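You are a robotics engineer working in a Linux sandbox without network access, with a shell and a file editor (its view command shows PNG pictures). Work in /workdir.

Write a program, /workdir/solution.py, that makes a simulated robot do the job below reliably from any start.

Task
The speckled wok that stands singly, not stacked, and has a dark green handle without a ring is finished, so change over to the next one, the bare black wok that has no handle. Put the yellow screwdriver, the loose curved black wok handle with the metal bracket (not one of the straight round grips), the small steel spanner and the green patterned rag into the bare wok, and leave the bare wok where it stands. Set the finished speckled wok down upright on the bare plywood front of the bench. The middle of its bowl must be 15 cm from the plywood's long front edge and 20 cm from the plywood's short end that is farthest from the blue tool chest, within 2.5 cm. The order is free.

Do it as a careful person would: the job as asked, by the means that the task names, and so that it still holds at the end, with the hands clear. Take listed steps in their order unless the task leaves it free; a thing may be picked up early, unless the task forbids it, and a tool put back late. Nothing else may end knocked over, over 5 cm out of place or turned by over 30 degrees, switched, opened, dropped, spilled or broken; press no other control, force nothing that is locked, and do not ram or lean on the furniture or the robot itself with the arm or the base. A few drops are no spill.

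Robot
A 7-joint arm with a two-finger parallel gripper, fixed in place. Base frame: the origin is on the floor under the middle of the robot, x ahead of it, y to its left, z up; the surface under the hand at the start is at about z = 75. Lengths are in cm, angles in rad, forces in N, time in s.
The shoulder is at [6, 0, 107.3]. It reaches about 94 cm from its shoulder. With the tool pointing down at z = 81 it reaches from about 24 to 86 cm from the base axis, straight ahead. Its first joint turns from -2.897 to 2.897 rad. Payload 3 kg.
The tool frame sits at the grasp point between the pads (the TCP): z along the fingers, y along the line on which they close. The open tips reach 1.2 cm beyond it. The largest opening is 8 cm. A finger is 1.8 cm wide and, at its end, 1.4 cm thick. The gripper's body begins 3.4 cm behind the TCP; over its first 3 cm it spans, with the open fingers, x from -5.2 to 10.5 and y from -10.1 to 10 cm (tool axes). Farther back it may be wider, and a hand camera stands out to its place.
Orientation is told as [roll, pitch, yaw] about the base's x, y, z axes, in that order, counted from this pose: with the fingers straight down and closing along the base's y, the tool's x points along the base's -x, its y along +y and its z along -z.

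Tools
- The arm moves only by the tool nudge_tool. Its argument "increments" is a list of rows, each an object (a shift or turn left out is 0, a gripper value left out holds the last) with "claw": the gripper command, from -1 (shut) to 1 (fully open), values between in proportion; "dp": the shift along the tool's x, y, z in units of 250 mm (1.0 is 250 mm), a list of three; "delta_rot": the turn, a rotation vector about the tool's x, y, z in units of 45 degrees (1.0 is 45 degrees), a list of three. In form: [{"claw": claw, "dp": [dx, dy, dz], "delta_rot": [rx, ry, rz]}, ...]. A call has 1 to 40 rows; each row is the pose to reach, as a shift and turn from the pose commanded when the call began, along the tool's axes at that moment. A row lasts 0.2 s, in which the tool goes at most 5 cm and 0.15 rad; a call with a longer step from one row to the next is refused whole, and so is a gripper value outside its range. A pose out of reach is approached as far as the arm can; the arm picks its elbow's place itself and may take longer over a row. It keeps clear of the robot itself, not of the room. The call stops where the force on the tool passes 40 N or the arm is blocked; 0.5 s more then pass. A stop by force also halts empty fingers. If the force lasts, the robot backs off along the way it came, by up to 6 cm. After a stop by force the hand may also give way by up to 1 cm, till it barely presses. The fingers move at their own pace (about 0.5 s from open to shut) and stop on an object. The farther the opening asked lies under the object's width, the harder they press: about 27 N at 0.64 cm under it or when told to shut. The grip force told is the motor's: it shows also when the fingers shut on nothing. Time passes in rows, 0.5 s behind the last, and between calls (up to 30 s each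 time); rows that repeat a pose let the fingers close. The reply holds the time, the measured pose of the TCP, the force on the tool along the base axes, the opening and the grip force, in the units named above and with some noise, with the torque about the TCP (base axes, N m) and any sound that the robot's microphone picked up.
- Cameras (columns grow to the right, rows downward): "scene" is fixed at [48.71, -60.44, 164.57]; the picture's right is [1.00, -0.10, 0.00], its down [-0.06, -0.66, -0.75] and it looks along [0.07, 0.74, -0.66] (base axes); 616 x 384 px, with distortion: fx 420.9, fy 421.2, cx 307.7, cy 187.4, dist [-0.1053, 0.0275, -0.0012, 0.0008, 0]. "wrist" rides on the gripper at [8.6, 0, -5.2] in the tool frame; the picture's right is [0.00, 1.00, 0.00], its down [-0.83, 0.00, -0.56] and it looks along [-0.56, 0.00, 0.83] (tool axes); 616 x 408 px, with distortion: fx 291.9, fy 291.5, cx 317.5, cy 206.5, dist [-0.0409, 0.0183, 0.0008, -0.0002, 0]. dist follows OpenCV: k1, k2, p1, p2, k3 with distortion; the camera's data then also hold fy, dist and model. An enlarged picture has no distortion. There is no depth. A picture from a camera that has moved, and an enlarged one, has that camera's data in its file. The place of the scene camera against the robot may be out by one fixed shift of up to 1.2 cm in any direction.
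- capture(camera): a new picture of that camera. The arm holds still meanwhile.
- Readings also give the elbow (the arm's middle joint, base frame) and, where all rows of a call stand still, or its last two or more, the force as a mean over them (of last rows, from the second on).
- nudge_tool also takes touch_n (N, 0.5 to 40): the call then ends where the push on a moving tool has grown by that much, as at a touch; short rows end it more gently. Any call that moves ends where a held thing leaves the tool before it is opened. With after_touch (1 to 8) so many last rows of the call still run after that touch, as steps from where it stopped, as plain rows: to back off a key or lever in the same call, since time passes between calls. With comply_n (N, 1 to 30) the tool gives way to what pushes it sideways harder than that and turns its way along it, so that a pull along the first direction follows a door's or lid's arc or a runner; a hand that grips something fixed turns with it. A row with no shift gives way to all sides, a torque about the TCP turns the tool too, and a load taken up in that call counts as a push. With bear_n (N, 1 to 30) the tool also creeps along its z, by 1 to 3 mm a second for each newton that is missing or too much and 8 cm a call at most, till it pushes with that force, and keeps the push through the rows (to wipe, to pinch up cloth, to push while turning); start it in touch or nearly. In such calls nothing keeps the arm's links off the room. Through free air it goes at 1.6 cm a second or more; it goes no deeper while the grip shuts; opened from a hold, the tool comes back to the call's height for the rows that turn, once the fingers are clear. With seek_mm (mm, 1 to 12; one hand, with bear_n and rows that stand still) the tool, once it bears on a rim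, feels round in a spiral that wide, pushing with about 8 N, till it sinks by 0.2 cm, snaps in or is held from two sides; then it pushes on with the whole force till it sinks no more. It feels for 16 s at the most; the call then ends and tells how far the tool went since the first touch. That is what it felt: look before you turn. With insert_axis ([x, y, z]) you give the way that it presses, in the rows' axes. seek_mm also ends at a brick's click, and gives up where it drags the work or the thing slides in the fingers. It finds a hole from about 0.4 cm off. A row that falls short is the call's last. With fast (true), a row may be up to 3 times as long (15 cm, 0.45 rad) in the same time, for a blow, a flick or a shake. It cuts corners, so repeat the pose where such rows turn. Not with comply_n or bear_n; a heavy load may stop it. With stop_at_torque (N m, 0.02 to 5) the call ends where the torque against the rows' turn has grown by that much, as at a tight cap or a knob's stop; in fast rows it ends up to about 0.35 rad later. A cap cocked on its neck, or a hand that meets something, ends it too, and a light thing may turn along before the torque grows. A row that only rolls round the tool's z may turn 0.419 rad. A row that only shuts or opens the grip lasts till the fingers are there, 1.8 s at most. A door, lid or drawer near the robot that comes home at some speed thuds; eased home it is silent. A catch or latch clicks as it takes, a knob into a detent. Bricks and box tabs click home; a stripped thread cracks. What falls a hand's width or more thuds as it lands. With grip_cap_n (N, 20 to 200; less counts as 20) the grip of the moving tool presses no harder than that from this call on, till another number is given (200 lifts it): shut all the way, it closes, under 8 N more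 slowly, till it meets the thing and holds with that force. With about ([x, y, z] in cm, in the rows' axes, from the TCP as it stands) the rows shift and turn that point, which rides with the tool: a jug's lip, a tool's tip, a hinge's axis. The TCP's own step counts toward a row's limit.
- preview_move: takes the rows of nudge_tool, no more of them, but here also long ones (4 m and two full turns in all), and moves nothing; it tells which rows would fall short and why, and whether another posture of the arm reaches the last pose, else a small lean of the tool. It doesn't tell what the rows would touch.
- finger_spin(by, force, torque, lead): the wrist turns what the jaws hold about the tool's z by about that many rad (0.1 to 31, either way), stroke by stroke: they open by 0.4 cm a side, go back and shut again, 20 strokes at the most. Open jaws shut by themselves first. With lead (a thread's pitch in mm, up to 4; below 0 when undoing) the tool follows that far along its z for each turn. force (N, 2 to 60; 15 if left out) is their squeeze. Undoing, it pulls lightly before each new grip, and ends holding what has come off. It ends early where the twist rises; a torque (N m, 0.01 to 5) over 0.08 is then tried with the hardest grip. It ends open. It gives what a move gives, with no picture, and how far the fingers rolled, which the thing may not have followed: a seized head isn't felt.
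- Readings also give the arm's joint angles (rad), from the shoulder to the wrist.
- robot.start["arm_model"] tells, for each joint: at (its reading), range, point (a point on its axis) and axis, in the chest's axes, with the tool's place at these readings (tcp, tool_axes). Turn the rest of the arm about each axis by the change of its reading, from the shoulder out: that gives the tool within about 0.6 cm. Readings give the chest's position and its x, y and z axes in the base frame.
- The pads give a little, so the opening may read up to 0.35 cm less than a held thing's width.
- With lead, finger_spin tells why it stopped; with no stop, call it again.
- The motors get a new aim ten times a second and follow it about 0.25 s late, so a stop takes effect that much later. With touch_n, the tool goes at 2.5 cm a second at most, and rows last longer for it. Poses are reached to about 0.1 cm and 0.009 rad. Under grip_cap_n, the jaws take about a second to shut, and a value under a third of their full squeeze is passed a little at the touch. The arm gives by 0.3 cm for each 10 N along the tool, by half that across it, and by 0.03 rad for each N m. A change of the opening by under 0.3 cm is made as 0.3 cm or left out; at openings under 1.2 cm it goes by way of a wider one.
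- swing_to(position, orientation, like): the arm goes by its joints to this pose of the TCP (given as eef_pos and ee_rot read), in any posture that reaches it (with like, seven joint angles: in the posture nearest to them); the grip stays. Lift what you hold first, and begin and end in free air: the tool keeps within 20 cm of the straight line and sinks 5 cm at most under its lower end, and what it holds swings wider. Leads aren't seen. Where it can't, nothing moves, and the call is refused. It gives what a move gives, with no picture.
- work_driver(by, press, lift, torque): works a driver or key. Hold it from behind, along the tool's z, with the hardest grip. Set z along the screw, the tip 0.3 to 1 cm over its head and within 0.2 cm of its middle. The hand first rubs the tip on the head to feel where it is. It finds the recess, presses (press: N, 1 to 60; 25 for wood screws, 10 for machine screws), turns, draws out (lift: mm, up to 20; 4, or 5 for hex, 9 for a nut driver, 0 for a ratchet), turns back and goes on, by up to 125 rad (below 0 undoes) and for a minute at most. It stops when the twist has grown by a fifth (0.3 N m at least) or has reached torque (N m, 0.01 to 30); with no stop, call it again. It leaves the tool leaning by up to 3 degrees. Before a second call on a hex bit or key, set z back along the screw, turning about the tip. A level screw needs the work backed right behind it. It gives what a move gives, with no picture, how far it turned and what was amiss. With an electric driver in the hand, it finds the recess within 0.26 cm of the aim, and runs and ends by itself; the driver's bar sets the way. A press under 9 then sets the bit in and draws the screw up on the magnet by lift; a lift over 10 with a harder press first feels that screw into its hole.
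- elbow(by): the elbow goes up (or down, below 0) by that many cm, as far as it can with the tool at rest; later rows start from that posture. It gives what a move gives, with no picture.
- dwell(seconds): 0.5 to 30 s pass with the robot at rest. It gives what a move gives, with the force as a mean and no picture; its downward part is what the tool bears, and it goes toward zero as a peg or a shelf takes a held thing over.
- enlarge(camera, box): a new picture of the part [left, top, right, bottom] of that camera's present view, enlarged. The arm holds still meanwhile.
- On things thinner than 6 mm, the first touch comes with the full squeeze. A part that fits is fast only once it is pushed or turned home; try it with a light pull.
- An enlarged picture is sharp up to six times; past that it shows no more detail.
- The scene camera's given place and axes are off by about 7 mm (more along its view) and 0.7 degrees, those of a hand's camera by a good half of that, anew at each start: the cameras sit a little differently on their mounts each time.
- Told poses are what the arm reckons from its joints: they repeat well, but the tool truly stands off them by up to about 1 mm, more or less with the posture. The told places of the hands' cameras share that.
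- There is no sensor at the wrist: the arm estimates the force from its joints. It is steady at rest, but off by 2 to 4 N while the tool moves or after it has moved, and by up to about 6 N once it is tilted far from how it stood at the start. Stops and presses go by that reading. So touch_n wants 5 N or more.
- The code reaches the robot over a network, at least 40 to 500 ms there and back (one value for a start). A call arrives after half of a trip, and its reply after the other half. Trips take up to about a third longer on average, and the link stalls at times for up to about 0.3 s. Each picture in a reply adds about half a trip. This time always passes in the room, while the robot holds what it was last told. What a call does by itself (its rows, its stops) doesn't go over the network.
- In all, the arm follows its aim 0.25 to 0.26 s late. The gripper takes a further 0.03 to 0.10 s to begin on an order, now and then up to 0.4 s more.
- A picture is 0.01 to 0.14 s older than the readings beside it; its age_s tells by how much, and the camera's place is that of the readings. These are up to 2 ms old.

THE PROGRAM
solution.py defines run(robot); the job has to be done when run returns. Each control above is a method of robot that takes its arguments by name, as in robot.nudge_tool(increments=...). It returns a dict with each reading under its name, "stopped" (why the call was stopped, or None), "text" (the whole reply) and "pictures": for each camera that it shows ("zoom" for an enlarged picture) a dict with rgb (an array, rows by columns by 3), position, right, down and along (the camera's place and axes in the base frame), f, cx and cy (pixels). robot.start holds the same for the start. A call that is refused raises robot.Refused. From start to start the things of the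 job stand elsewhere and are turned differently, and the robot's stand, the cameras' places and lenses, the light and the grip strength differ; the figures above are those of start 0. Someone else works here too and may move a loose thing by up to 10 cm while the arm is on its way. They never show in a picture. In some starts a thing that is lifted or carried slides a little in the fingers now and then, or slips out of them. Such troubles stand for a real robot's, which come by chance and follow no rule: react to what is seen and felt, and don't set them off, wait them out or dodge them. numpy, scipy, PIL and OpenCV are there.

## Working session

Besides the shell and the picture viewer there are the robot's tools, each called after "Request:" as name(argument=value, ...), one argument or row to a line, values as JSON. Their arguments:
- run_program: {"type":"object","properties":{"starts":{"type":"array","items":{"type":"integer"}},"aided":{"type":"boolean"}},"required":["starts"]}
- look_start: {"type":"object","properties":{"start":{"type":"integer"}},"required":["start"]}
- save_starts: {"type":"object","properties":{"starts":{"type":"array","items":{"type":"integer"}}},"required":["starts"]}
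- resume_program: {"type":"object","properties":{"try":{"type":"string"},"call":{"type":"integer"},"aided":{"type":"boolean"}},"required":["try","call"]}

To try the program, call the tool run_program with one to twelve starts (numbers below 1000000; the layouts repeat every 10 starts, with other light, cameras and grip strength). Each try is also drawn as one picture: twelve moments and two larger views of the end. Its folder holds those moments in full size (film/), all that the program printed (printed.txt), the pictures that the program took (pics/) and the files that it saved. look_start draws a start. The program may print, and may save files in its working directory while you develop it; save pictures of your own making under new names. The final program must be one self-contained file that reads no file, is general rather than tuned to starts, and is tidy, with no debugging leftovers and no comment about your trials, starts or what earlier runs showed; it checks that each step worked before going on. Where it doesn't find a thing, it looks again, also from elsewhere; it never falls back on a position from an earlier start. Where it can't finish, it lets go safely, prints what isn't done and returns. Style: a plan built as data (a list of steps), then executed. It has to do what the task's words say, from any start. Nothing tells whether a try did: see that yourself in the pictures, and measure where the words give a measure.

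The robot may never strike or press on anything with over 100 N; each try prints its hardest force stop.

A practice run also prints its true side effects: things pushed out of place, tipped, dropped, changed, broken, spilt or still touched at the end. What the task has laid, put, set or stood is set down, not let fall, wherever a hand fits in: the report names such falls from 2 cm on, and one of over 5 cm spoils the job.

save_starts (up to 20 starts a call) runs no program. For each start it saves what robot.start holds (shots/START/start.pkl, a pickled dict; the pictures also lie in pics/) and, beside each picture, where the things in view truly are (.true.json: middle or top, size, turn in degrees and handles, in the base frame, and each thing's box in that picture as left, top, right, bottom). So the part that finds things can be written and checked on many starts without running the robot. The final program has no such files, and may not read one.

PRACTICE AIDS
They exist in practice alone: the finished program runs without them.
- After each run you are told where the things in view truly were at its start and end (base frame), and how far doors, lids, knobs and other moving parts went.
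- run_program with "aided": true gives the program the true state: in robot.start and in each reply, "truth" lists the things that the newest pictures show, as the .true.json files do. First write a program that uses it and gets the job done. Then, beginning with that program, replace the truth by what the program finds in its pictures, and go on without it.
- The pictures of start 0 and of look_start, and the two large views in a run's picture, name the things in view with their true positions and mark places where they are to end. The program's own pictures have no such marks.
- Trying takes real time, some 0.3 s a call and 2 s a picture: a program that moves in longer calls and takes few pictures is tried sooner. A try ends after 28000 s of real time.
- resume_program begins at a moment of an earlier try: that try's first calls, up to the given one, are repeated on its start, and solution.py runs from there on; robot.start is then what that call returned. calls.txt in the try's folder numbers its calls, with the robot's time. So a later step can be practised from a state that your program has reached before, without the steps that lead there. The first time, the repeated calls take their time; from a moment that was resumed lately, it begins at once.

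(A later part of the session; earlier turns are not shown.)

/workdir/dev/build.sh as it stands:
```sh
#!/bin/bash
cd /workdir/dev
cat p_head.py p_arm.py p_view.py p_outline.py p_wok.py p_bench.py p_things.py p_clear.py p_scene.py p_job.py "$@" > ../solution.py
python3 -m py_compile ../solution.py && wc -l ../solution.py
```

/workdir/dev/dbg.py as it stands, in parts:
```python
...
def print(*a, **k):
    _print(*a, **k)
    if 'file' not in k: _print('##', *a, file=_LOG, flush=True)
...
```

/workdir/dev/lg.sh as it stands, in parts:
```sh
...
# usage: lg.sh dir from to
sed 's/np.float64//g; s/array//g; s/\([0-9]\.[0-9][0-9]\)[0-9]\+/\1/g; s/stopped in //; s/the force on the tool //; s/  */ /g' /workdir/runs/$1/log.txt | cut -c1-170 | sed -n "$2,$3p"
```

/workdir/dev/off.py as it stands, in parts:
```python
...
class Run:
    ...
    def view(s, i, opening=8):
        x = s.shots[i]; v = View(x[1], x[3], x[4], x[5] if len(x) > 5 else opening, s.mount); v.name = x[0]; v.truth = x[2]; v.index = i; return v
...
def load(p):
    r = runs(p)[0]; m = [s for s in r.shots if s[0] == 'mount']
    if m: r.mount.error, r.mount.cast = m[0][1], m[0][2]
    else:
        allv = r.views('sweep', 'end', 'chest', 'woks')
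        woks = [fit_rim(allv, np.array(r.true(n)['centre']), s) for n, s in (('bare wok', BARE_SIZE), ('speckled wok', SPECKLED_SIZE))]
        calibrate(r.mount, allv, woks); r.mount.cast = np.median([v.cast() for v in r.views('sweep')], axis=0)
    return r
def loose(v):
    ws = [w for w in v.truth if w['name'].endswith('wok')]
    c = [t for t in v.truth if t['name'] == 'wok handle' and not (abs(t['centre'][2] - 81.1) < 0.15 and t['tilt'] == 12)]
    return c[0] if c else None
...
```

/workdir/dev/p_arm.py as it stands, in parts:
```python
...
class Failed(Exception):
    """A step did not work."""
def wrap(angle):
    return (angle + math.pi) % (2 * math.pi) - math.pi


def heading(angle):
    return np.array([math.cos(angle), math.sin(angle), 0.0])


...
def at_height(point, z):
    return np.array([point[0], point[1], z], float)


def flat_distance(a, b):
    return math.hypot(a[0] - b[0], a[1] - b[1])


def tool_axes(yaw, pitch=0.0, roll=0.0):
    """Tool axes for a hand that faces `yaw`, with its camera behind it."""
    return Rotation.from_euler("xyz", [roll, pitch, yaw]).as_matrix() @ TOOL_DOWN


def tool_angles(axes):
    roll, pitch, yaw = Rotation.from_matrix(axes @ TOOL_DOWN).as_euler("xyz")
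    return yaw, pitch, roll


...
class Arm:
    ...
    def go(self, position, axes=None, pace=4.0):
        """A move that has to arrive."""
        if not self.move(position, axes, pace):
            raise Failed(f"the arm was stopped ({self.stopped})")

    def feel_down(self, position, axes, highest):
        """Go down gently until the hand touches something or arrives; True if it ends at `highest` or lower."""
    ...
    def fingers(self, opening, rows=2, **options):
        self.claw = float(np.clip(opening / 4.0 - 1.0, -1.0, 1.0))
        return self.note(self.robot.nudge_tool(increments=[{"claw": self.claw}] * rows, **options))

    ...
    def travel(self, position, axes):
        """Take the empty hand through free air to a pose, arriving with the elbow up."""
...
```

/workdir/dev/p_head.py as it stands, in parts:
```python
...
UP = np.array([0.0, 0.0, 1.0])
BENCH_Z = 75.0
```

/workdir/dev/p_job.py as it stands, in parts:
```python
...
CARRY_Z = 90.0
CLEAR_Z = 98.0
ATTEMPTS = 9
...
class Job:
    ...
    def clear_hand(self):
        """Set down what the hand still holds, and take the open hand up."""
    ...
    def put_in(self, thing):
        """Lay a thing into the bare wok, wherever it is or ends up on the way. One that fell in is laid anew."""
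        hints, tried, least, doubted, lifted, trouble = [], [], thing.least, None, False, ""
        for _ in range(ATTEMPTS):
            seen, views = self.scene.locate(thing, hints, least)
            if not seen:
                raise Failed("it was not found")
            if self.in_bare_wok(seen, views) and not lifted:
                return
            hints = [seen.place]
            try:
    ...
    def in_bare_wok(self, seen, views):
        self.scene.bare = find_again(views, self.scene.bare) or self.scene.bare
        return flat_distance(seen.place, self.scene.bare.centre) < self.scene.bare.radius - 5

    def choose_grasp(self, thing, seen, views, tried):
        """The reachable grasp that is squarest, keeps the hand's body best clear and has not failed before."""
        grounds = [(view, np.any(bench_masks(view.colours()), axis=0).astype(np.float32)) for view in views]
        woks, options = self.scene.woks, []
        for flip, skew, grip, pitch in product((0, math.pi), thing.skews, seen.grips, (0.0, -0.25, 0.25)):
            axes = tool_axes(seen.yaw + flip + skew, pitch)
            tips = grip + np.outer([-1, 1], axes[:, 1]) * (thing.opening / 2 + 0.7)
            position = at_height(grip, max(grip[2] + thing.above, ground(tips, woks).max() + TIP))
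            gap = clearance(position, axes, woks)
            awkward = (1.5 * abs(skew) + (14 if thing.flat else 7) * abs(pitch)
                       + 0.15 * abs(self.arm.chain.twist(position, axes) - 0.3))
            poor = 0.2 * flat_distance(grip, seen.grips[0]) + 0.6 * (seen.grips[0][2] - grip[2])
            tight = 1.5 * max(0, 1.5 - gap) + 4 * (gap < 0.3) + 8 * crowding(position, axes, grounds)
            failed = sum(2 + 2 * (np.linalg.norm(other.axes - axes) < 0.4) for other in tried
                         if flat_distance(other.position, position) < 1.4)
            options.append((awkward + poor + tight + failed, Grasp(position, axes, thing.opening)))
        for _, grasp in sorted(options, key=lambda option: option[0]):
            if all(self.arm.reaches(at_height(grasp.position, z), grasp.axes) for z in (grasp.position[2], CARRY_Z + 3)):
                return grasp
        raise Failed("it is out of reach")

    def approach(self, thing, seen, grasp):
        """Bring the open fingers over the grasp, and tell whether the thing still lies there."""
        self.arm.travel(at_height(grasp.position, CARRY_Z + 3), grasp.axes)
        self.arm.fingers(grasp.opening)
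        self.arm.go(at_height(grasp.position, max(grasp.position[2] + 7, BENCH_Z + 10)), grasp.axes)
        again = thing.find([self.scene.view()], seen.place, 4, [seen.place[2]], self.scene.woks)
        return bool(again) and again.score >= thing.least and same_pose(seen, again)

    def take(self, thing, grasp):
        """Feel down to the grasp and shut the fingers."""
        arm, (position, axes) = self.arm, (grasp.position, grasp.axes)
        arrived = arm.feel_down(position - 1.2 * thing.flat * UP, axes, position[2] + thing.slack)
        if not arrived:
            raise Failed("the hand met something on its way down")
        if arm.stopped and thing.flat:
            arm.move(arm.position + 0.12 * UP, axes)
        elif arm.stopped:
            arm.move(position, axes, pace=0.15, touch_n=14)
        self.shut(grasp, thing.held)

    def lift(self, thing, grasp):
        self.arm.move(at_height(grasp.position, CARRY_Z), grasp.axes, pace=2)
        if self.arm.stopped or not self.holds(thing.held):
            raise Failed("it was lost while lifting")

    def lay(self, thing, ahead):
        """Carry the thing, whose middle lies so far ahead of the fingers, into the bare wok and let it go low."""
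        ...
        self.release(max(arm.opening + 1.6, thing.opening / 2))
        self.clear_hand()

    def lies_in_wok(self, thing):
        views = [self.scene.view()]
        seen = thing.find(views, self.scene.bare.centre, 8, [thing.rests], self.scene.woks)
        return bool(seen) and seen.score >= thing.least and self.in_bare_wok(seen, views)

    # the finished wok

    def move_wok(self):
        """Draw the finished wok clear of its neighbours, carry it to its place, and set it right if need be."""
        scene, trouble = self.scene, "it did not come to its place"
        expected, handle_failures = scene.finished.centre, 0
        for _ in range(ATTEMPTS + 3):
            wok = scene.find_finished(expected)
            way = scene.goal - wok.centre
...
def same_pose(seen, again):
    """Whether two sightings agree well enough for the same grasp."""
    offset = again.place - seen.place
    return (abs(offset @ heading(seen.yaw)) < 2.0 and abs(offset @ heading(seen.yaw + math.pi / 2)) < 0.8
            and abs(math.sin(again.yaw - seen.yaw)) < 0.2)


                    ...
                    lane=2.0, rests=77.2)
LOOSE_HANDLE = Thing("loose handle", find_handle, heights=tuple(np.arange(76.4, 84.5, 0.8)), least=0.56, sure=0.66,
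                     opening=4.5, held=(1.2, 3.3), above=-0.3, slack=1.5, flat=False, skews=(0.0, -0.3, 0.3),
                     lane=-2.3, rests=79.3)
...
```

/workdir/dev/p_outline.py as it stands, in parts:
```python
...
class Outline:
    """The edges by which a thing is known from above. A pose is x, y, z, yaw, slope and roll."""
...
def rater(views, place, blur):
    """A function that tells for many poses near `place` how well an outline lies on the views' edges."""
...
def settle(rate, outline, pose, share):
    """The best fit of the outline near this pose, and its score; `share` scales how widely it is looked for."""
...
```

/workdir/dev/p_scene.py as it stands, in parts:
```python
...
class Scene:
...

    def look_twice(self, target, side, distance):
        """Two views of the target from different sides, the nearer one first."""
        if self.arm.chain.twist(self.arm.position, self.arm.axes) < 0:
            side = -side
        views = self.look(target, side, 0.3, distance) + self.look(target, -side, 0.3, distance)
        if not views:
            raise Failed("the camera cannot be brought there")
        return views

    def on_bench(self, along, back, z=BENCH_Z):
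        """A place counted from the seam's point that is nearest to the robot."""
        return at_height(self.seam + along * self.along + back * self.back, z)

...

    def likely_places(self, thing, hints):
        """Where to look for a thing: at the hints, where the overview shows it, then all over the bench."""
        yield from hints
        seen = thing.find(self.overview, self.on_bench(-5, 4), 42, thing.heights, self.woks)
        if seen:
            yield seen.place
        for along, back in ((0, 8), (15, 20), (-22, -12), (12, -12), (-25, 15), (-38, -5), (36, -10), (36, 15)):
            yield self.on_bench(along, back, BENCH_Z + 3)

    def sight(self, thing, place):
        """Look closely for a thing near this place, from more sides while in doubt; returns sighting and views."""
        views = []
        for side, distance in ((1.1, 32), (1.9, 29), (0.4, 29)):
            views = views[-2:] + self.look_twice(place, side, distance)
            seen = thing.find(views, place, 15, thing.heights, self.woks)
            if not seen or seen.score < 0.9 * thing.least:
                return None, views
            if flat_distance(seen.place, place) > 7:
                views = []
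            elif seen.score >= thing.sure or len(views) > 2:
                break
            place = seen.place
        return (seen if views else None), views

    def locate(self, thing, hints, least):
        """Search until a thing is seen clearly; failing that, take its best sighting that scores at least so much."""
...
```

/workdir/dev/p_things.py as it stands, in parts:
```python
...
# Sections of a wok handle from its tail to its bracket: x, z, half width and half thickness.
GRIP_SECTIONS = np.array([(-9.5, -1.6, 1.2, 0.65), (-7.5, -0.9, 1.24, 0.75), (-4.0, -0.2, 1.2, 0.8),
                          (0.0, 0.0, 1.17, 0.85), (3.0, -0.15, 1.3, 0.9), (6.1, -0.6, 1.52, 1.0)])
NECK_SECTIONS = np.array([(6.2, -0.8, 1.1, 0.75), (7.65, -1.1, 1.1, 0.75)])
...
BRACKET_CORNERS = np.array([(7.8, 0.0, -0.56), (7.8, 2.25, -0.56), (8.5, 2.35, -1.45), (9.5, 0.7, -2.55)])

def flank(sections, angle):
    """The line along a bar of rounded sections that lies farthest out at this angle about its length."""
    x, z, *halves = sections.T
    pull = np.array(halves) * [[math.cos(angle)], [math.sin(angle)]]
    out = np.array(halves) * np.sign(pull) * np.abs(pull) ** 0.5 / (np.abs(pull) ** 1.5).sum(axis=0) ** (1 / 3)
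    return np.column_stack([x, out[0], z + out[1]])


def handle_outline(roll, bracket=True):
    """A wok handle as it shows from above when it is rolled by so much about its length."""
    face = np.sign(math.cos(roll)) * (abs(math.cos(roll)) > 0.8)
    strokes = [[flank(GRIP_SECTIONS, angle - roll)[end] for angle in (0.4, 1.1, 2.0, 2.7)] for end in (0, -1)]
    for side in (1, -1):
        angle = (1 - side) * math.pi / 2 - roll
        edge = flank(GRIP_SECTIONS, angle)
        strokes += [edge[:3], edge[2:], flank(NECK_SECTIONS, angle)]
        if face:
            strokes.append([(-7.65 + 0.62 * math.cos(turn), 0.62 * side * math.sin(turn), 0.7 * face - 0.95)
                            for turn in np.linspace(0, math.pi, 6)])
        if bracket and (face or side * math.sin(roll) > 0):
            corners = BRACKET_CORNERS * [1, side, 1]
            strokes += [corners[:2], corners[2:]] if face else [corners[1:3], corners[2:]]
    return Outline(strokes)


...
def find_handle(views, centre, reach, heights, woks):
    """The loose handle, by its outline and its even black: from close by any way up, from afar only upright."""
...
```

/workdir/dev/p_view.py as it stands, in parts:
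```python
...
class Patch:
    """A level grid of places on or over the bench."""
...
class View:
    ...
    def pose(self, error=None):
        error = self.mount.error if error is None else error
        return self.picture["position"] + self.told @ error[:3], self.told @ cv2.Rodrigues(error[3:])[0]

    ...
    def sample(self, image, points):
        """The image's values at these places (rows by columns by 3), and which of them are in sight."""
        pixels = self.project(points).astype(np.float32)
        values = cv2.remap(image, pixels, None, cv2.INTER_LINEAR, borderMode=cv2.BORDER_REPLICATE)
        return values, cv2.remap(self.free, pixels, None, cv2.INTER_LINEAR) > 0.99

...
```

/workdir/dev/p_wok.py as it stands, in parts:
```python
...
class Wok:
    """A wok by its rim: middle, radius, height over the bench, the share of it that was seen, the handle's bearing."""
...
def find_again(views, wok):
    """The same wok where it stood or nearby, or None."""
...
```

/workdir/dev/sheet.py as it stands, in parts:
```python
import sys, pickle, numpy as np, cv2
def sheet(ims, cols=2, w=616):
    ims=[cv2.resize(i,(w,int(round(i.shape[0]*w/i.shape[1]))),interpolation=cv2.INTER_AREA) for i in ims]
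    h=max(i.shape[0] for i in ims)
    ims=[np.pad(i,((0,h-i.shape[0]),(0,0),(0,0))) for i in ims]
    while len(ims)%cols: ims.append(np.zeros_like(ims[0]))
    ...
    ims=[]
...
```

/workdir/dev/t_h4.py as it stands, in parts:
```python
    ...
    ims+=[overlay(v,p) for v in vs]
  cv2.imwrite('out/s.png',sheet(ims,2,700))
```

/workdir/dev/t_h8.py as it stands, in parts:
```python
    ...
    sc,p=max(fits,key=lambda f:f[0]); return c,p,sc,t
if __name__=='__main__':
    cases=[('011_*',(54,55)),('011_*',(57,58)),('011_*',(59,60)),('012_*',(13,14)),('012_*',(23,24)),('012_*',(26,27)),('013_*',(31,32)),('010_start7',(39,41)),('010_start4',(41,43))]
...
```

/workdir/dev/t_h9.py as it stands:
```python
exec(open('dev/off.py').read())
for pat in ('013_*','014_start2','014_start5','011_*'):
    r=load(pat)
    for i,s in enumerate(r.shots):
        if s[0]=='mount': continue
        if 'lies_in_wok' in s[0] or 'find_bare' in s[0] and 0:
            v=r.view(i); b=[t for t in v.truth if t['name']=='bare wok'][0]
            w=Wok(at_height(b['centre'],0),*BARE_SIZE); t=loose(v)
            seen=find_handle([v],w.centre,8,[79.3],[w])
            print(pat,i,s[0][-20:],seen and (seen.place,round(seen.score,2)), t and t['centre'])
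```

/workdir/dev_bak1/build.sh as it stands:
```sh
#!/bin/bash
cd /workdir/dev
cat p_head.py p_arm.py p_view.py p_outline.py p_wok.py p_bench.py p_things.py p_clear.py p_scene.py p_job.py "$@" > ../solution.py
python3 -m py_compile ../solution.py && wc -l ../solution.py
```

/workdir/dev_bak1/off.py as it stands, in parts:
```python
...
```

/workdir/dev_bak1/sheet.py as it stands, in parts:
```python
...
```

```bash
cd /workdir; cat > dev/t_h10.py <<'EOF'
exec(open('dev/off.py').read())
res=pickle.load(open('out/hs.pkl','rb'))
R={}
S=[]
for c,p,sc,t in res:
    r=R.setdefault(c[0],None) or load(c[0]); R[c[0]]=r
    vs=[r.view(i) for i in c[1]]
    S.append([rater(vs,np.array(t['centre']),0.12),rater(vs,np.array(t['centre']),0.09),p.copy(),c,t['tilt']])
HOLE=np.array([-7.65,0.62,0.7,-0.95])
def handle_outline(roll, bracket=True):
    face = np.sign(math.cos(roll)) * (abs(math.cos(roll)) > 0.8)
    strokes = [[flank(GRIP_SECTIONS, angle - roll)[end] for angle in (0.4, 1.1, 2.0, 2.7)] for end in (0, -1)]
    for side in (1, -1):
        angle = (1 - side) * math.pi / 2 - roll
        edge = flank(GRIP_SECTIONS, angle)
        strokes += [edge[:3], edge[2:], flank(NECK_SECTIONS, angle)]
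        if face:
            strokes.append([(HOLE[0] + HOLE[1] * math.cos(turn), HOLE[1] * side * math.sin(turn), HOLE[2] * face +HOLE[3])
                            for turn in np.linspace(0, math.pi, 6)])
        if bracket and (face or side * math.sin(roll) > 0):
            corners = BRACKET_CORNERS * [1, side, 1]
            strokes += [corners[:2], corners[2:]] if face else [corners[1:3], corners[2:]]
    return Outline(strokes)
def scores(k=0): return np.array([s[k](handle_outline(s[2][5]),s[2][None])[0] for s in S])
def refit():
    for s in S:
        p,sc=settle(s[0],handle_outline(s[2][5]),s[2],0.35)
        if sc>s[0](handle_outline(s[2][5]),s[2][None])[0]: s[2]=p
print([s[4] for s in S]); print(scores(1), scores(1).mean())
P=[(GRIP_SECTIONS,(i,j)) for i in range(6) for j in range(4) if not(i==3 and j<2) and not (j==0 and 0<i<5)]+[(NECK_SECTIONS,(i,j)) for i in range(2) for j in range(4)]+[(BRACKET_CORNERS,(i,j)) for i in range(4) for j in range(3) if (i,j)!=(0,1)]+[(HOLE,(i,)) for i in range(4)]
refit()
for it,step in enumerate((0.12,0.1,0.08,0.06,0.05)):
    best=scores().mean()
    for A,ix in P:
        for d in (step,-step):
            ok=False
            for n in range(3):
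                A[ix]+=d; m=scores().mean()
                if m>best+0.0004: best=m; ok=True
                else: A[ix]-=d; break
            if ok: break
    refit(); print(it,best,scores().mean(),scores(1).mean(),flush=True)
print(scores(1)); print(GRIP_SECTIONS,NECK_SECTIONS,BRACKET_CORNERS,HOLE,sep='\n')
pickle.dump([(s[3],s[2]) for s in S],open('out/hs2.pkl','wb'))
EOF
time python3 dev/t_h10.py
```

```text
[14, 135, 135, 13, 23, 26, 14, 14, 14, 15, 22, 10, 14, 28, 28, 28, 38, 38, 14, 14, 14, 14, 31, 31, 31, 31, 15, 22, 22]
[0.73 0.72 0.72 0.8  0.63 0.67 0.69 0.73 0.68 0.72 0.69 0.73 0.76 0.66 0.71 0.74 0.6  0.68 0.71 0.66 0.74 0.7  0.67 0.65 0.65 0.71 0.73 0.7  0.67] 0.6985730246685943
0 0.7287210648897328 0.7363133504880525 0.736603048350711
1 0.743196775461007 0.7466930722516542 0.7510143279957083
2 0.7474651897402136 0.7485767499815527 0.7530431545748765
3 0.7495464536053069 0.7477322585306465 0.753396817932019
4 0.7477322585306465 0.7489538660355632 0.7539122219421773
[0.77 0.74 0.77 0.83 0.71 0.74 0.75 0.76 0.75 0.8  0.77 0.8  0.82 0.76 0.78 0.76 0.65 0.73 0.78 0.73 0.77 0.78 0.66 0.69 0.73 0.74 0.79 0.77 0.75]
[[-9.78 -1.6   1.2   0.65]
 [-7.5  -0.96  1.36  0.75]
 [-4.   -0.32  1.2   0.8 ]
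 [ 0.    0.    1.29  0.85]
 [ 3.   -0.27  1.52  0.9 ]
 [ 6.1  -0.72  1.06  1.  ]]
[[ 6.56 -0.8   0.98  0.75]
 [ 7.65 -1.1   1.1   0.75]]
[[ 7.92  0.   -0.56]
 [ 7.8   2.03 -0.56]
 [ 8.6   2.35 -1.55]
 [ 9.5   0.7  -2.55]]
[-7.73  0.62  0.7  -0.95]
real	0m23.870s
user	0m23.071s
sys	0m1.124s
```

```bash
cd /workdir; cat > dev/t_h11.py <<'EOF'
exec(open('dev/off.py').read())
hs=pickle.load(open('out/hs2.pkl','rb'))
ims=[]
for k,extra in ((3,None),(0,None),(6,37),(1,None)):
    c,p=hs[k]; r=load(c[0]); v=r.view(extra or c[1][0])
    patch=Patch(p[:3],(11.5,3.6),0.02,p[3])
    im,_=v.sample(v.logs,patch.points+(p[2]-0.3)*UP)
    im=np.clip((im-np.log(20))/(np.log(170)-np.log(20)),0,1)*255
    im=im[...,::-1].astype(np.uint8).copy()
    for x in range(-11,12):
        cv2.line(im,(int((x+11.5)/0.02),0),(int((x+11.5)/0.02),10),(0,255,255),1); cv2.putText(im,str(x),(int((x+11.5)/0.02)-8,24),0,0.4,(0,255,255),1)
    for y in range(-3,4): cv2.line(im,(0,int((y+3.6)/0.02)),(10,int((y+3.6)/0.02)),(0,255,255),1)
    ims.append(im)
cv2.imwrite('out/s.png',np.vstack(ims[:3]))
EOF
python3 dev/t_h11.py
```

```text
(no output)
```

View /workdir/out/s.png

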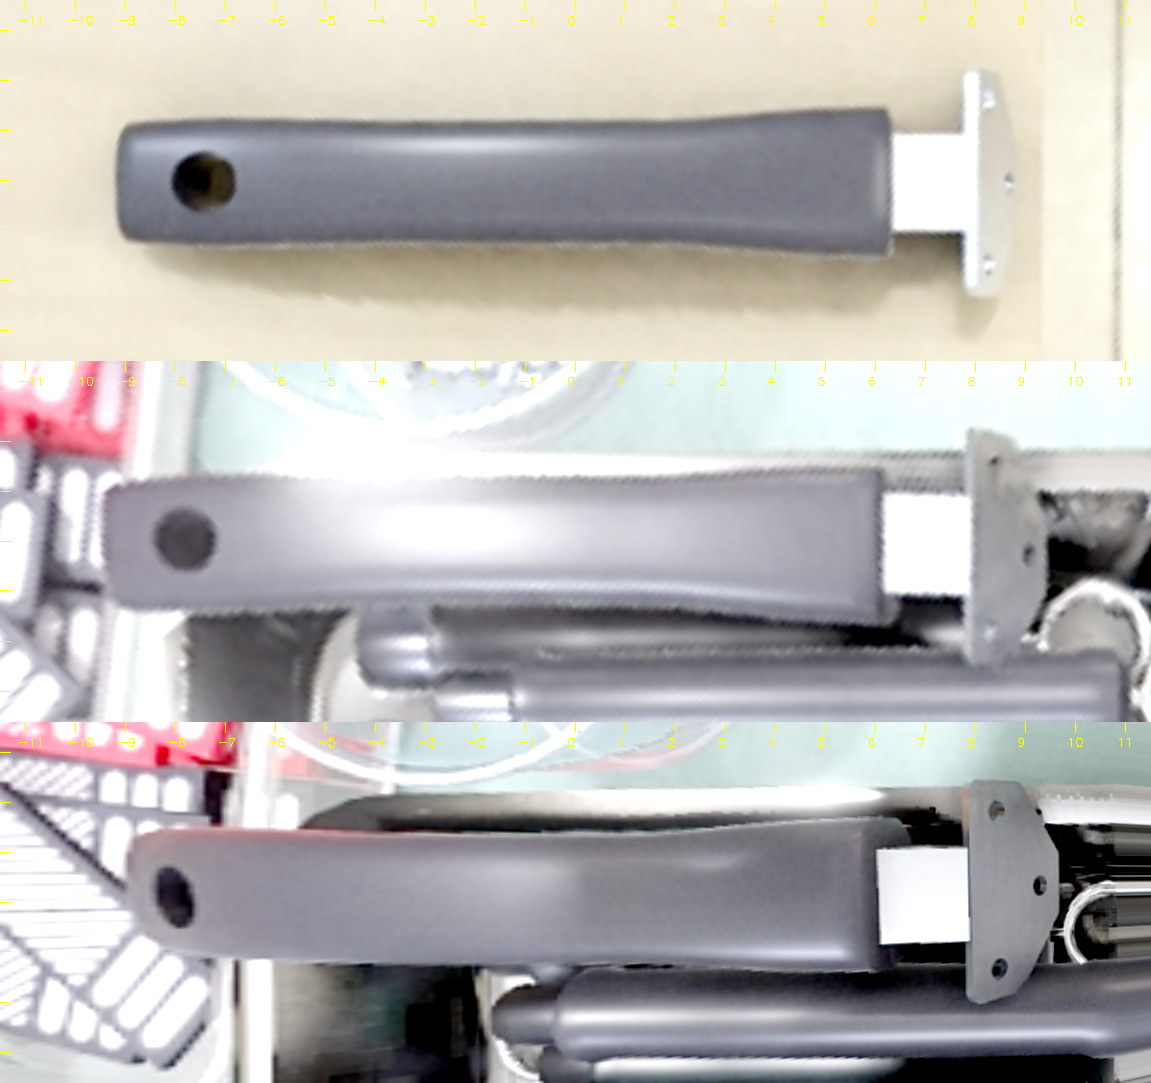

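```bash
cd /workdir; python3 - <<'EOF'
s=open('dev/t_h10.py').read()
s=s.replace("HOLE=np.array([-7.65,0.62,0.7,-0.95])","HOLE=np.array([-7.65,0.62,0.7,-0.95,0.6,1.05])")
s=s.replace("[[flank(GRIP_SECTIONS, angle - roll)[end] for angle in (0.4, 1.1, 2.0, 2.7)] for end in (0, -1)]","[[flank(GRIP_SECTIONS, angle - roll)[end] for angle in np.linspace(a, math.pi-a, 4)] for end,a in ((0,HOLE[4]), (-1,HOLE[5]))]")
s=s.replace("for i in range(4)]\nrefit","for i in range(6)]\nrefit")
open('dev/t_h10.py','w').write(s)
EOF
python3 dev/t_h10.py
```

```text
[14, 135, 135, 13, 23, 26, 14, 14, 14, 15, 22, 10, 14, 28, 28, 28, 38, 38, 14, 14, 14, 14, 31, 31, 31, 31, 15, 22, 22]
[0.73 0.72 0.73 0.79 0.63 0.68 0.69 0.73 0.69 0.74 0.7  0.74 0.78 0.67 0.7  0.74 0.57 0.66 0.72 0.66 0.74 0.7  0.67 0.68 0.62 0.73 0.75 0.7  0.67] 0.701695001408163
0 0.73741089174068 0.7439214627692794 0.7432392627186073
1 0.7495507834704823 0.7526619306903568 0.7544032897390283
2 0.7536647601698343 0.7519763184504685 0.7539781689123916
3 0.7528717382384962 0.7545397628829056 0.7565433701151346
4 0.7545397628829056 0.7548472334700347 0.7569087826746808
[0.77 0.74 0.76 0.84 0.71 0.75 0.75 0.76 0.76 0.8  0.77 0.8  0.83 0.76 0.78 0.78 0.67 0.68 0.79 0.73 0.77 0.78 0.67 0.71 0.75 0.75 0.8  0.77 0.74]
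[[-9.78 -1.6   1.2   0.65]
 [-7.5  -1.02  1.36  0.75]
 [-4.   -0.2   1.2   0.8 ]
 [ 0.    0.    1.29  0.85]
 [ 3.   -0.39  1.42  0.9 ]
 [ 6.1  -0.72  1.06  1.  ]]
[[ 6.56 -0.8   1.1   0.75]
 [ 7.53 -1.1   1.04  0.75]]
[[ 7.92  0.   -0.56]
 [ 7.8   2.03 -0.56]
 [ 8.6   2.35 -1.65]
 [ 9.5   0.7  -2.55]]
[-7.73  0.62  0.7  -0.95  0.6   1.05]
```

```bash
cd /workdir; python3 - <<'EOF'
s=open('dev/t_h10.py').read()
s=s.replace("if not(i==3 and j<2) and not (j==0 and 0<i<5)]","if not(i==3 and j<2) and not (j==0 and 0<i<5) and (i,j)!=(5,2)]")
s=s.replace("res=pickle","GRIP_SECTIONS[5,2]=1.45\nres=pickle")
open('dev/t_h10.py','w').write(s)
EOF
python3 dev/t_h10.py
```

```text
[14, 135, 135, 13, 23, 26, 14, 14, 14, 15, 22, 10, 14, 28, 28, 28, 38, 38, 14, 14, 14, 14, 31, 31, 31, 31, 15, 22, 22]
[0.73 0.72 0.74 0.8  0.63 0.69 0.69 0.73 0.68 0.74 0.71 0.74 0.78 0.67 0.71 0.74 0.57 0.66 0.73 0.66 0.74 0.7  0.68 0.68 0.62 0.73 0.75 0.7  0.67] 0.702826774355136
0 0.7345975734871134 0.7421279612432347 0.741675374399331
1 0.7470355331138501 0.7498919083535432 0.7528802881369306
2 0.751197603263472 0.7519189298769885 0.7548236737737223
3 0.7529486714716569 0.7539345071989249 0.7582016150942136
4 0.7543622503680335 0.7546068511164907 0.7592655407483812
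[0.78 0.75 0.79 0.84 0.72 0.74 0.74 0.76 0.77 0.8  0.77 0.8  0.83 0.76 0.78 0.78 0.64 0.68 0.79 0.74 0.77 0.78 0.7  0.72 0.75 0.75 0.8  0.77 0.73]
[[-9.78 -1.6   1.2   0.65]
 [-7.5  -1.02  1.42  0.75]
 [-4.   -0.2   1.2   0.8 ]
 [ 0.    0.    1.29  0.85]
 [ 3.   -0.27  1.52  0.9 ]
 [ 6.1  -0.72  1.45  1.  ]]
[[ 6.56 -0.8   1.1   0.75]
 [ 7.53 -1.1   1.05  0.75]]
[[ 7.92  0.   -0.56]
 [ 7.8   2.13 -0.56]
 [ 8.6   2.35 -1.63]
 [ 9.5   0.7  -2.55]]
[-7.73  0.62  0.7  -0.95  0.6   1.05]
```

```bash
cd /workdir; python3 - <<'EOF'
s=open('dev/p_things.py').read()
a=s.index("GRIP_SECTIONS = np.array"); b=s.index("def flank")
s=s[:a]+'''GRIP_SECTIONS = np.array([(-9.75, -1.6, 1.2, 0.65), (-7.5, -1.0, 1.38, 0.75), (-4.0, -0.2, 1.24, 0.8),
                          (0.0, 0.0, 1.28, 0.85), (3.0, -0.25, 1.48, 0.9), (6.1, -0.7, 1.48, 1.0)])
NECK_SECTIONS = np.array([(6.55, -0.8, 1.1, 0.75), (7.55, -1.1, 1.05, 0.75)])
BRACKET_CORNERS = np.array([(7.92, 0.0, -0.56), (7.8, 2.13, -0.56), (8.6, 2.35, -1.6), (9.5, 0.7, -2.55)])
BLACK_TINT = np.array([0.02, 0.06])


'''+s[b:]
s=s.replace("for angle in (0.4, 1.1, 2.0, 2.7)] for end in (0, -1)]","for angle in (0.8, 1.3, 1.85, 2.35)] for end in (0, -1)]").replace("(-7.65 + 0.62","(-7.73 + 0.62")
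open('dev/p_things.py','w').write(s)
EOF
cat > dev/t_h12.py <<'EOF'
exec(open('dev/off.py').read())
cv2.setNumThreads(1)
import multiprocessing as mp
# all look_twice pairs taken while searching for the handle
def pairs(pat):
    r=load(pat); out=[]
    log=open(r.dir+'/log.txt').read().split('\n'); last=[]
    for l in log:
        if l.startswith('shot'): last=(last+[(int(l.split()[1]),l)])[-2:]
        if 'find loose' in l and len(last)==2 and all('look_twice' in x[1] and 'sight' in x[1] for x in last):
            out.append((pat,(last[0][0],last[1][0]))); last=[]
    return out
def axis_point(v,z):
    p,A=v.pose(); d=A@np.array([0,math.sin(0.15),math.cos(0.15)]); return p,d
def one(c):
    r=load(c[0]); vs=[r.view(i) for i in c[1]]; t=loose(vs[0]) or loose(vs[1])
    (p,d),(q,e)=[axis_point(v,0) for v in vs]; x=np.linalg.lstsq(np.column_stack([d,-e]),q-p,rcond=None)[0]; aim=p+d*x[0]
    woks=[Wok(at_height(w['centre'],0),15.7 if w['name']!='bare wok' else 14.8,8.5) for w in {w['name']:w for v in vs for w in v.truth if w['name'] in('speckled wok','bare wok')}.values()]
    woks+=[Wok(at_height(w['centre'],0),15.7,10) for w in vs[0].truth if 'stack' in w['name']]
    t0=time.time(); seen=find_handle(vs,aim,15,LOOSE_HANDLE.heights,woks)
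    near=t and flat_distance(aim,t['centre'])<9
    ok=bool(seen and t and np.linalg.norm(seen.place-t['handles'][0])<2.5 and abs(wrap(seen.yaw-math.radians(t['yaw'])))<0.2)
    false=max([f[0] for f in FITS if not t or np.linalg.norm(f[1][:3]-t['handles'][0])>3 or abs(wrap(f[1][3]-math.radians(t['yaw'])))>0.3] or [0]) if seen else 0
    return c,bool(near),ok,seen and round(seen.score,2),round(false,2),t and t['tilt'],time.time()-t0
if __name__=='__main__':
    cs=sum((pairs(p) for p in sys.argv[1:] or ('013_*','014_start2','014_start5')),[])
    with mp.Pool(2) as p: res=p.map(one,cs)
    print('near ok',[(r[3],r[5]) for r in res if r[1] and r[2]].__repr__().replace('np.float64',''))
    print('near bad',[(r[0],r[3],r[5]) for r in res if r[1] and not r[2]].__repr__().replace('np.float64',''))
    print('far ok',[float(r[3]) for r in res if not r[1] and r[2]])
    print('false',sorted([float(r[4]) for r in res])[::-1][:14],[r[0] for r in res if r[4]>0.55]); print(len(res),np.mean([r[6] for r in res]))
EOF
time OMP_NUM_THREADS=1 OPENBLAS_NUM_THREADS=1 python3 dev/t_h12.py
```

```text
near ok [((0.74), 14), ((0.75), 14), ((0.77), 14), ((0.8), 14), ((0.77), 14), ((0.8), 15), ((0.77), 22), ((0.8), 10), ((0.82), 14), ((0.76), 28), ((0.79), 28), ((0.62), 28), ((0.62), 38), ((0.68), 38), ((0.78), 14), ((0.74), 14), ((0.76), 14), ((0.7), 14), ((0.76), 14), ((0.77), 14), ((0.67), 31), ((0.67), 31), ((0.67), 31), ((0.75), 31), ((0.79), 15), ((0.79), 22), ((0.73), 22), ((0.71), 22), ((0.73), 22), ((0.8), 22), ((0.73), 22), ((0.75), 22), ((0.7), 22), ((0.73), 22), ((0.71), 22), ((0.72), 22), ((0.78), 13)]
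near bad [(('014_start2', (31, 32)), (0.58), 28), (('014_start5', (64, 65)), (0.6), 22)]
far ok [0.75, 0.58]
false [0.64, 0.63, 0.63, 0.63, 0.63, 0.62, 0.62, 0.62, 0.62, 0.62, 0.61, 0.61, 0.6, 0.6] [('013_*', (29, 30)), ('013_*', (31, 32)), ('013_*', (33, 34)), ('013_*', (35, 36)), ('014_start2', (11, 12)), ('014_start2', (13, 14)), ('014_start2', (16, 17)), ('014_start2', (22, 23)), ('014_start2', (25, 26)), ('014_start2', (31, 32)), ('014_start2', (33, 34)), ('014_start2', (35, 36)), ('014_start2', (44, 45)), ('014_start2', (48, 49)), ('014_start2', (50, 51)), ('014_start2', (54, 55)), ('014_start5', (10, 11)), ('014_start5', (12, 13)), ('014_start5', (14, 15)), ('014_start5', (28, 29)), ('014_start5', (32, 33)), ('014_start5', (35, 36)), ('014_start5', (38, 39)), ('014_start5', (54, 55)), ('014_start5', (56, 57)), ('014_start5', (58, 59)), ('014_start5', (61, 62)), ('014_start5', (64, 65)), ('014_start5', (66, 67)), ('014_start5', (68, 69)), ('014_start5', (71, 72)), ('014_start5', (73, 74)), ('014_start5', (89, 90)), ('014_start5', (91, 92)), ('014_start5', (94, 95)), ('014_start5', (97, 98)), ('014_start5', (99, 100)), ('014_start5', (115, 116)), ('014_start5', (117, 118)), ('014_start5', (120, 121))]
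79 5.618228139756601
real	3m46.053s
user	7m20.949s
sys	0m3.583s
```

```bash
cd /workdir; python3 dev/t_h9.py | sed 's/np.float64//; s/array//'
```

```text
013_* 15 e put_in lies_in_wok (([52.13, 11.51, 79.6 ]), (0.43)) [65.8, 48.2, 80.2]
013_* 20 e put_in lies_in_wok (([48.49, 14.92, 81.36]), (0.44)) [65.8, 48.2, 80.2]
013_* 39 e put_in lies_in_wok (([43.8 , 23.87, 79.39]), (0.86)) [43.9, 24.4, 77.7]
013_* 44 e put_in lies_in_wok (([43.08, 24.64, 79.55]), (0.82)) [43.2, 25.1, 77.9]
014_start2 39 e put_in lies_in_wok (([ 25.42, -37.22,  75.43]), (0.56)) [21.9, -35.6, 78.0]
014_start5 124 e put_in lies_in_wok (([47.39, 19.64, 78.23]), (0.78)) [46.9, 19.7, 77.6]
011_* 18 e put_in lies_in_wok (([53.26, 12.36, 80.  ]), (0.43)) [65.8, 48.2, 80.2]
011_* 26 e put_in lies_in_wok (([50.77, 12.12, 81.5 ]), (0.45)) [65.8, 48.2, 80.2]
011_* 83 e put_in lies_in_wok (([51.07, 12.64, 82.09]), (0.45)) [64.5, 47.0, 80.7]
```

```bash
cd /workdir; python3 dev/sheet.py runs/014_start2/shots.pkl 39,40,41,43 2 616 >/dev/null; grep -A1 'shot 39\|shot 41' runs/014_start2/log.txt
```

```text
shot 39 _run execute put_in lies_in_wok
   TRUE [21.9, -35.6, 78.0] [[21.9, -34.3, 79.3]] -36.0 38
--
shot 41 locate sight look_twice look
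   TRUE [21.9, -35.6, 78.0] [[21.9, -34.3, 79.3]] -36.0 38
```

View /workdir/out/s.png

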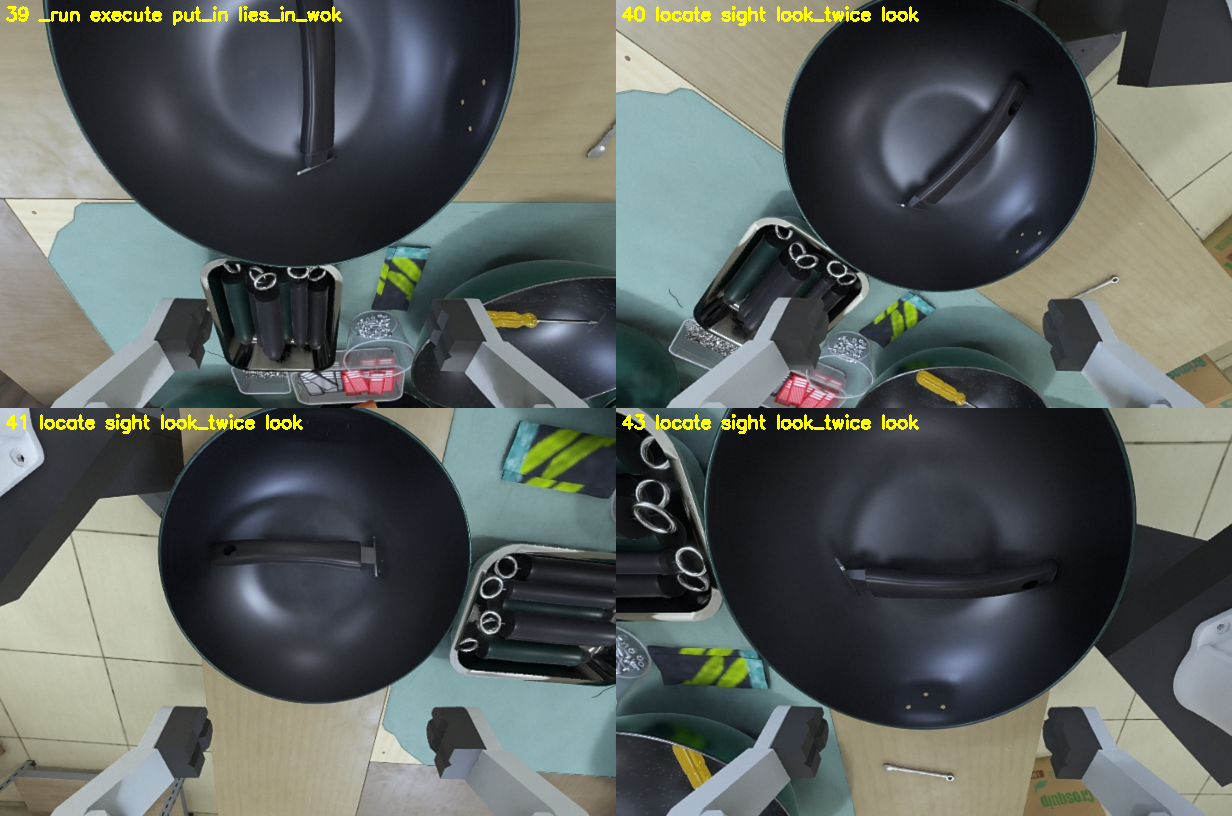

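```bash
cd /workdir; python3 - <<'EOF'
s=open('dev/p_scene.py').read()
s=s.replace('''    def likely_places(self, thing, hints):''','''    def in_bare_wok(self, place):
        return flat_distance(place, self.bare.centre) < self.bare.radius - 5

    def find(self, thing, views, place, reach, heights=None):
        """A sighting of the thing near this place. One in the bare wok counts more: nothing there resembles it."""
        seen = thing.find(views, place, reach, heights or thing.heights, self.woks)
        return replace(seen, score=1.15 * seen.score) if seen and self.in_bare_wok(seen.place) else seen

    def likely_places(self, thing, hints):''')
s=s.replace("seen = thing.find(self.overview, self.on_bench(-5, 4), 42, thing.heights, self.woks)","seen = self.find(thing, self.overview, self.on_bench(-5, 4), 42)")
s=s.replace('''            seen = thing.find(views, place, 15, thing.heights, self.woks)
''','''            seen = self.find(thing, views, place, 15)
''')
s=s.replace('''            views = views[-2:] + self.look_twice(place, side, distance)
''','''            views = views[-2:] + self.look_twice(place, side, distance)
            self.bare = find_again(views, self.bare) or self.bare
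''')
open('dev/p_scene.py','w').write(s)

s=open('dev/p_job.py').read()
a=s.index("        hints, tried, least, doubted, lifted"); b=s.index("    def choose_grasp")
s=s[:a]+'''        scene, hints, tried, last, least, lifted = self.scene, [], [], None, thing.least, False
        for _ in range(ATTEMPTS):
            seen, views = scene.locate(thing, hints, least)
            if not seen:
                raise Failed("it was not found")
            if scene.in_bare_wok(seen.place) and not lifted:
                return
            unmoved = last and same_pose(last, seen)
            hints, tried, last = [seen.place], tried if unmoved else [], seen
            try:
                grasp = self.choose_grasp(thing, seen, views, tried)
                if not self.approach(thing, seen, grasp) and not unmoved:
                    raise Failed("it is no longer where it was seen")
                tried.append(grasp)
                self.take(thing, grasp)
                lifted = True
                self.lift(thing, grasp)
                self.lay(thing, (seen.place - grasp.position) @ heading(tool_angles(grasp.axes)[0]))
                if self.lies_in_wok(thing):
                    return
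                hints, least, lifted = [at_height(scene.bare.centre, thing.rests)], thing.sure, False
                trouble = "it does not show in the bare wok"
            except Failed as failure:
                trouble = str(failure)
                if flat_distance(self.arm.position, seen.place) > 9:
                    hints.insert(0, at_height(self.arm.position, seen.place[2]))
            print(f"{thing.name}: {trouble}")
            self.clear_hand()
        raise Failed(trouble)

'''+s[b:]
a=s.index("    def approach("); b=s.index("    def take(")
s=s[:a]+'''    def approach(self, thing, seen, grasp):
        """Bring the open fingers over the thing, and tell whether it still lies there."""
        arm, ahead = self.arm, heading(tool_angles(grasp.axes)[0])
        lookout = grasp.position + min(0.0, (seen.place - grasp.position) @ ahead - 1.5) * ahead
        arm.travel(at_height(grasp.position, CARRY_Z + 3), grasp.axes)
        arm.fingers(grasp.opening)
        arm.go(at_height(lookout, max(grasp.position[2] + 7, BENCH_Z + 11)), grasp.axes)
        again = self.scene.find(thing, [self.scene.view()], seen.place, 4, [seen.place[2]])
        return bool(again) and again.score >= thing.least and same_pose(seen, again)

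'''+s[b:]
s=s.replace('''        arm, (position, axes) = self.arm, (grasp.position, grasp.axes)
        arrived = arm.feel_down(position - 1.2 * thing.flat * UP, axes, position[2] + thing.slack)
        if not arrived:
''','''        arm, position, axes = self.arm, grasp.position, grasp.axes
        arm.go(at_height(position, arm.position[2] - 1.5), axes)
        if not arm.feel_down(position - 1.2 * thing.flat * UP, axes, position[2] + thing.slack):
''')
a=s.index("    def lies_in_wok("); b=s.index("    # the finished wok")
s=s[:a]+'''    def lies_in_wok(self, thing):
        arm, scene = self.arm, self.scene
        arm.go(at_height(scene.bare.centre, CLEAR_Z), tool_axes(tool_angles(arm.axes)[0], 0.25))
        seen = scene.find(thing, [scene.view()], scene.bare.centre, 8, [thing.rests])
        return bool(seen) and seen.score >= thing.least and scene.in_bare_wok(seen.place)

'''+s[b:]
s=s.replace("least=0.56, sure=0.66","least=0.6, sure=0.69")
open('dev/p_job.py','w').write(s)
EOF
dev/build.sh dbg.py
```

```text
1445 ../solution.py
```

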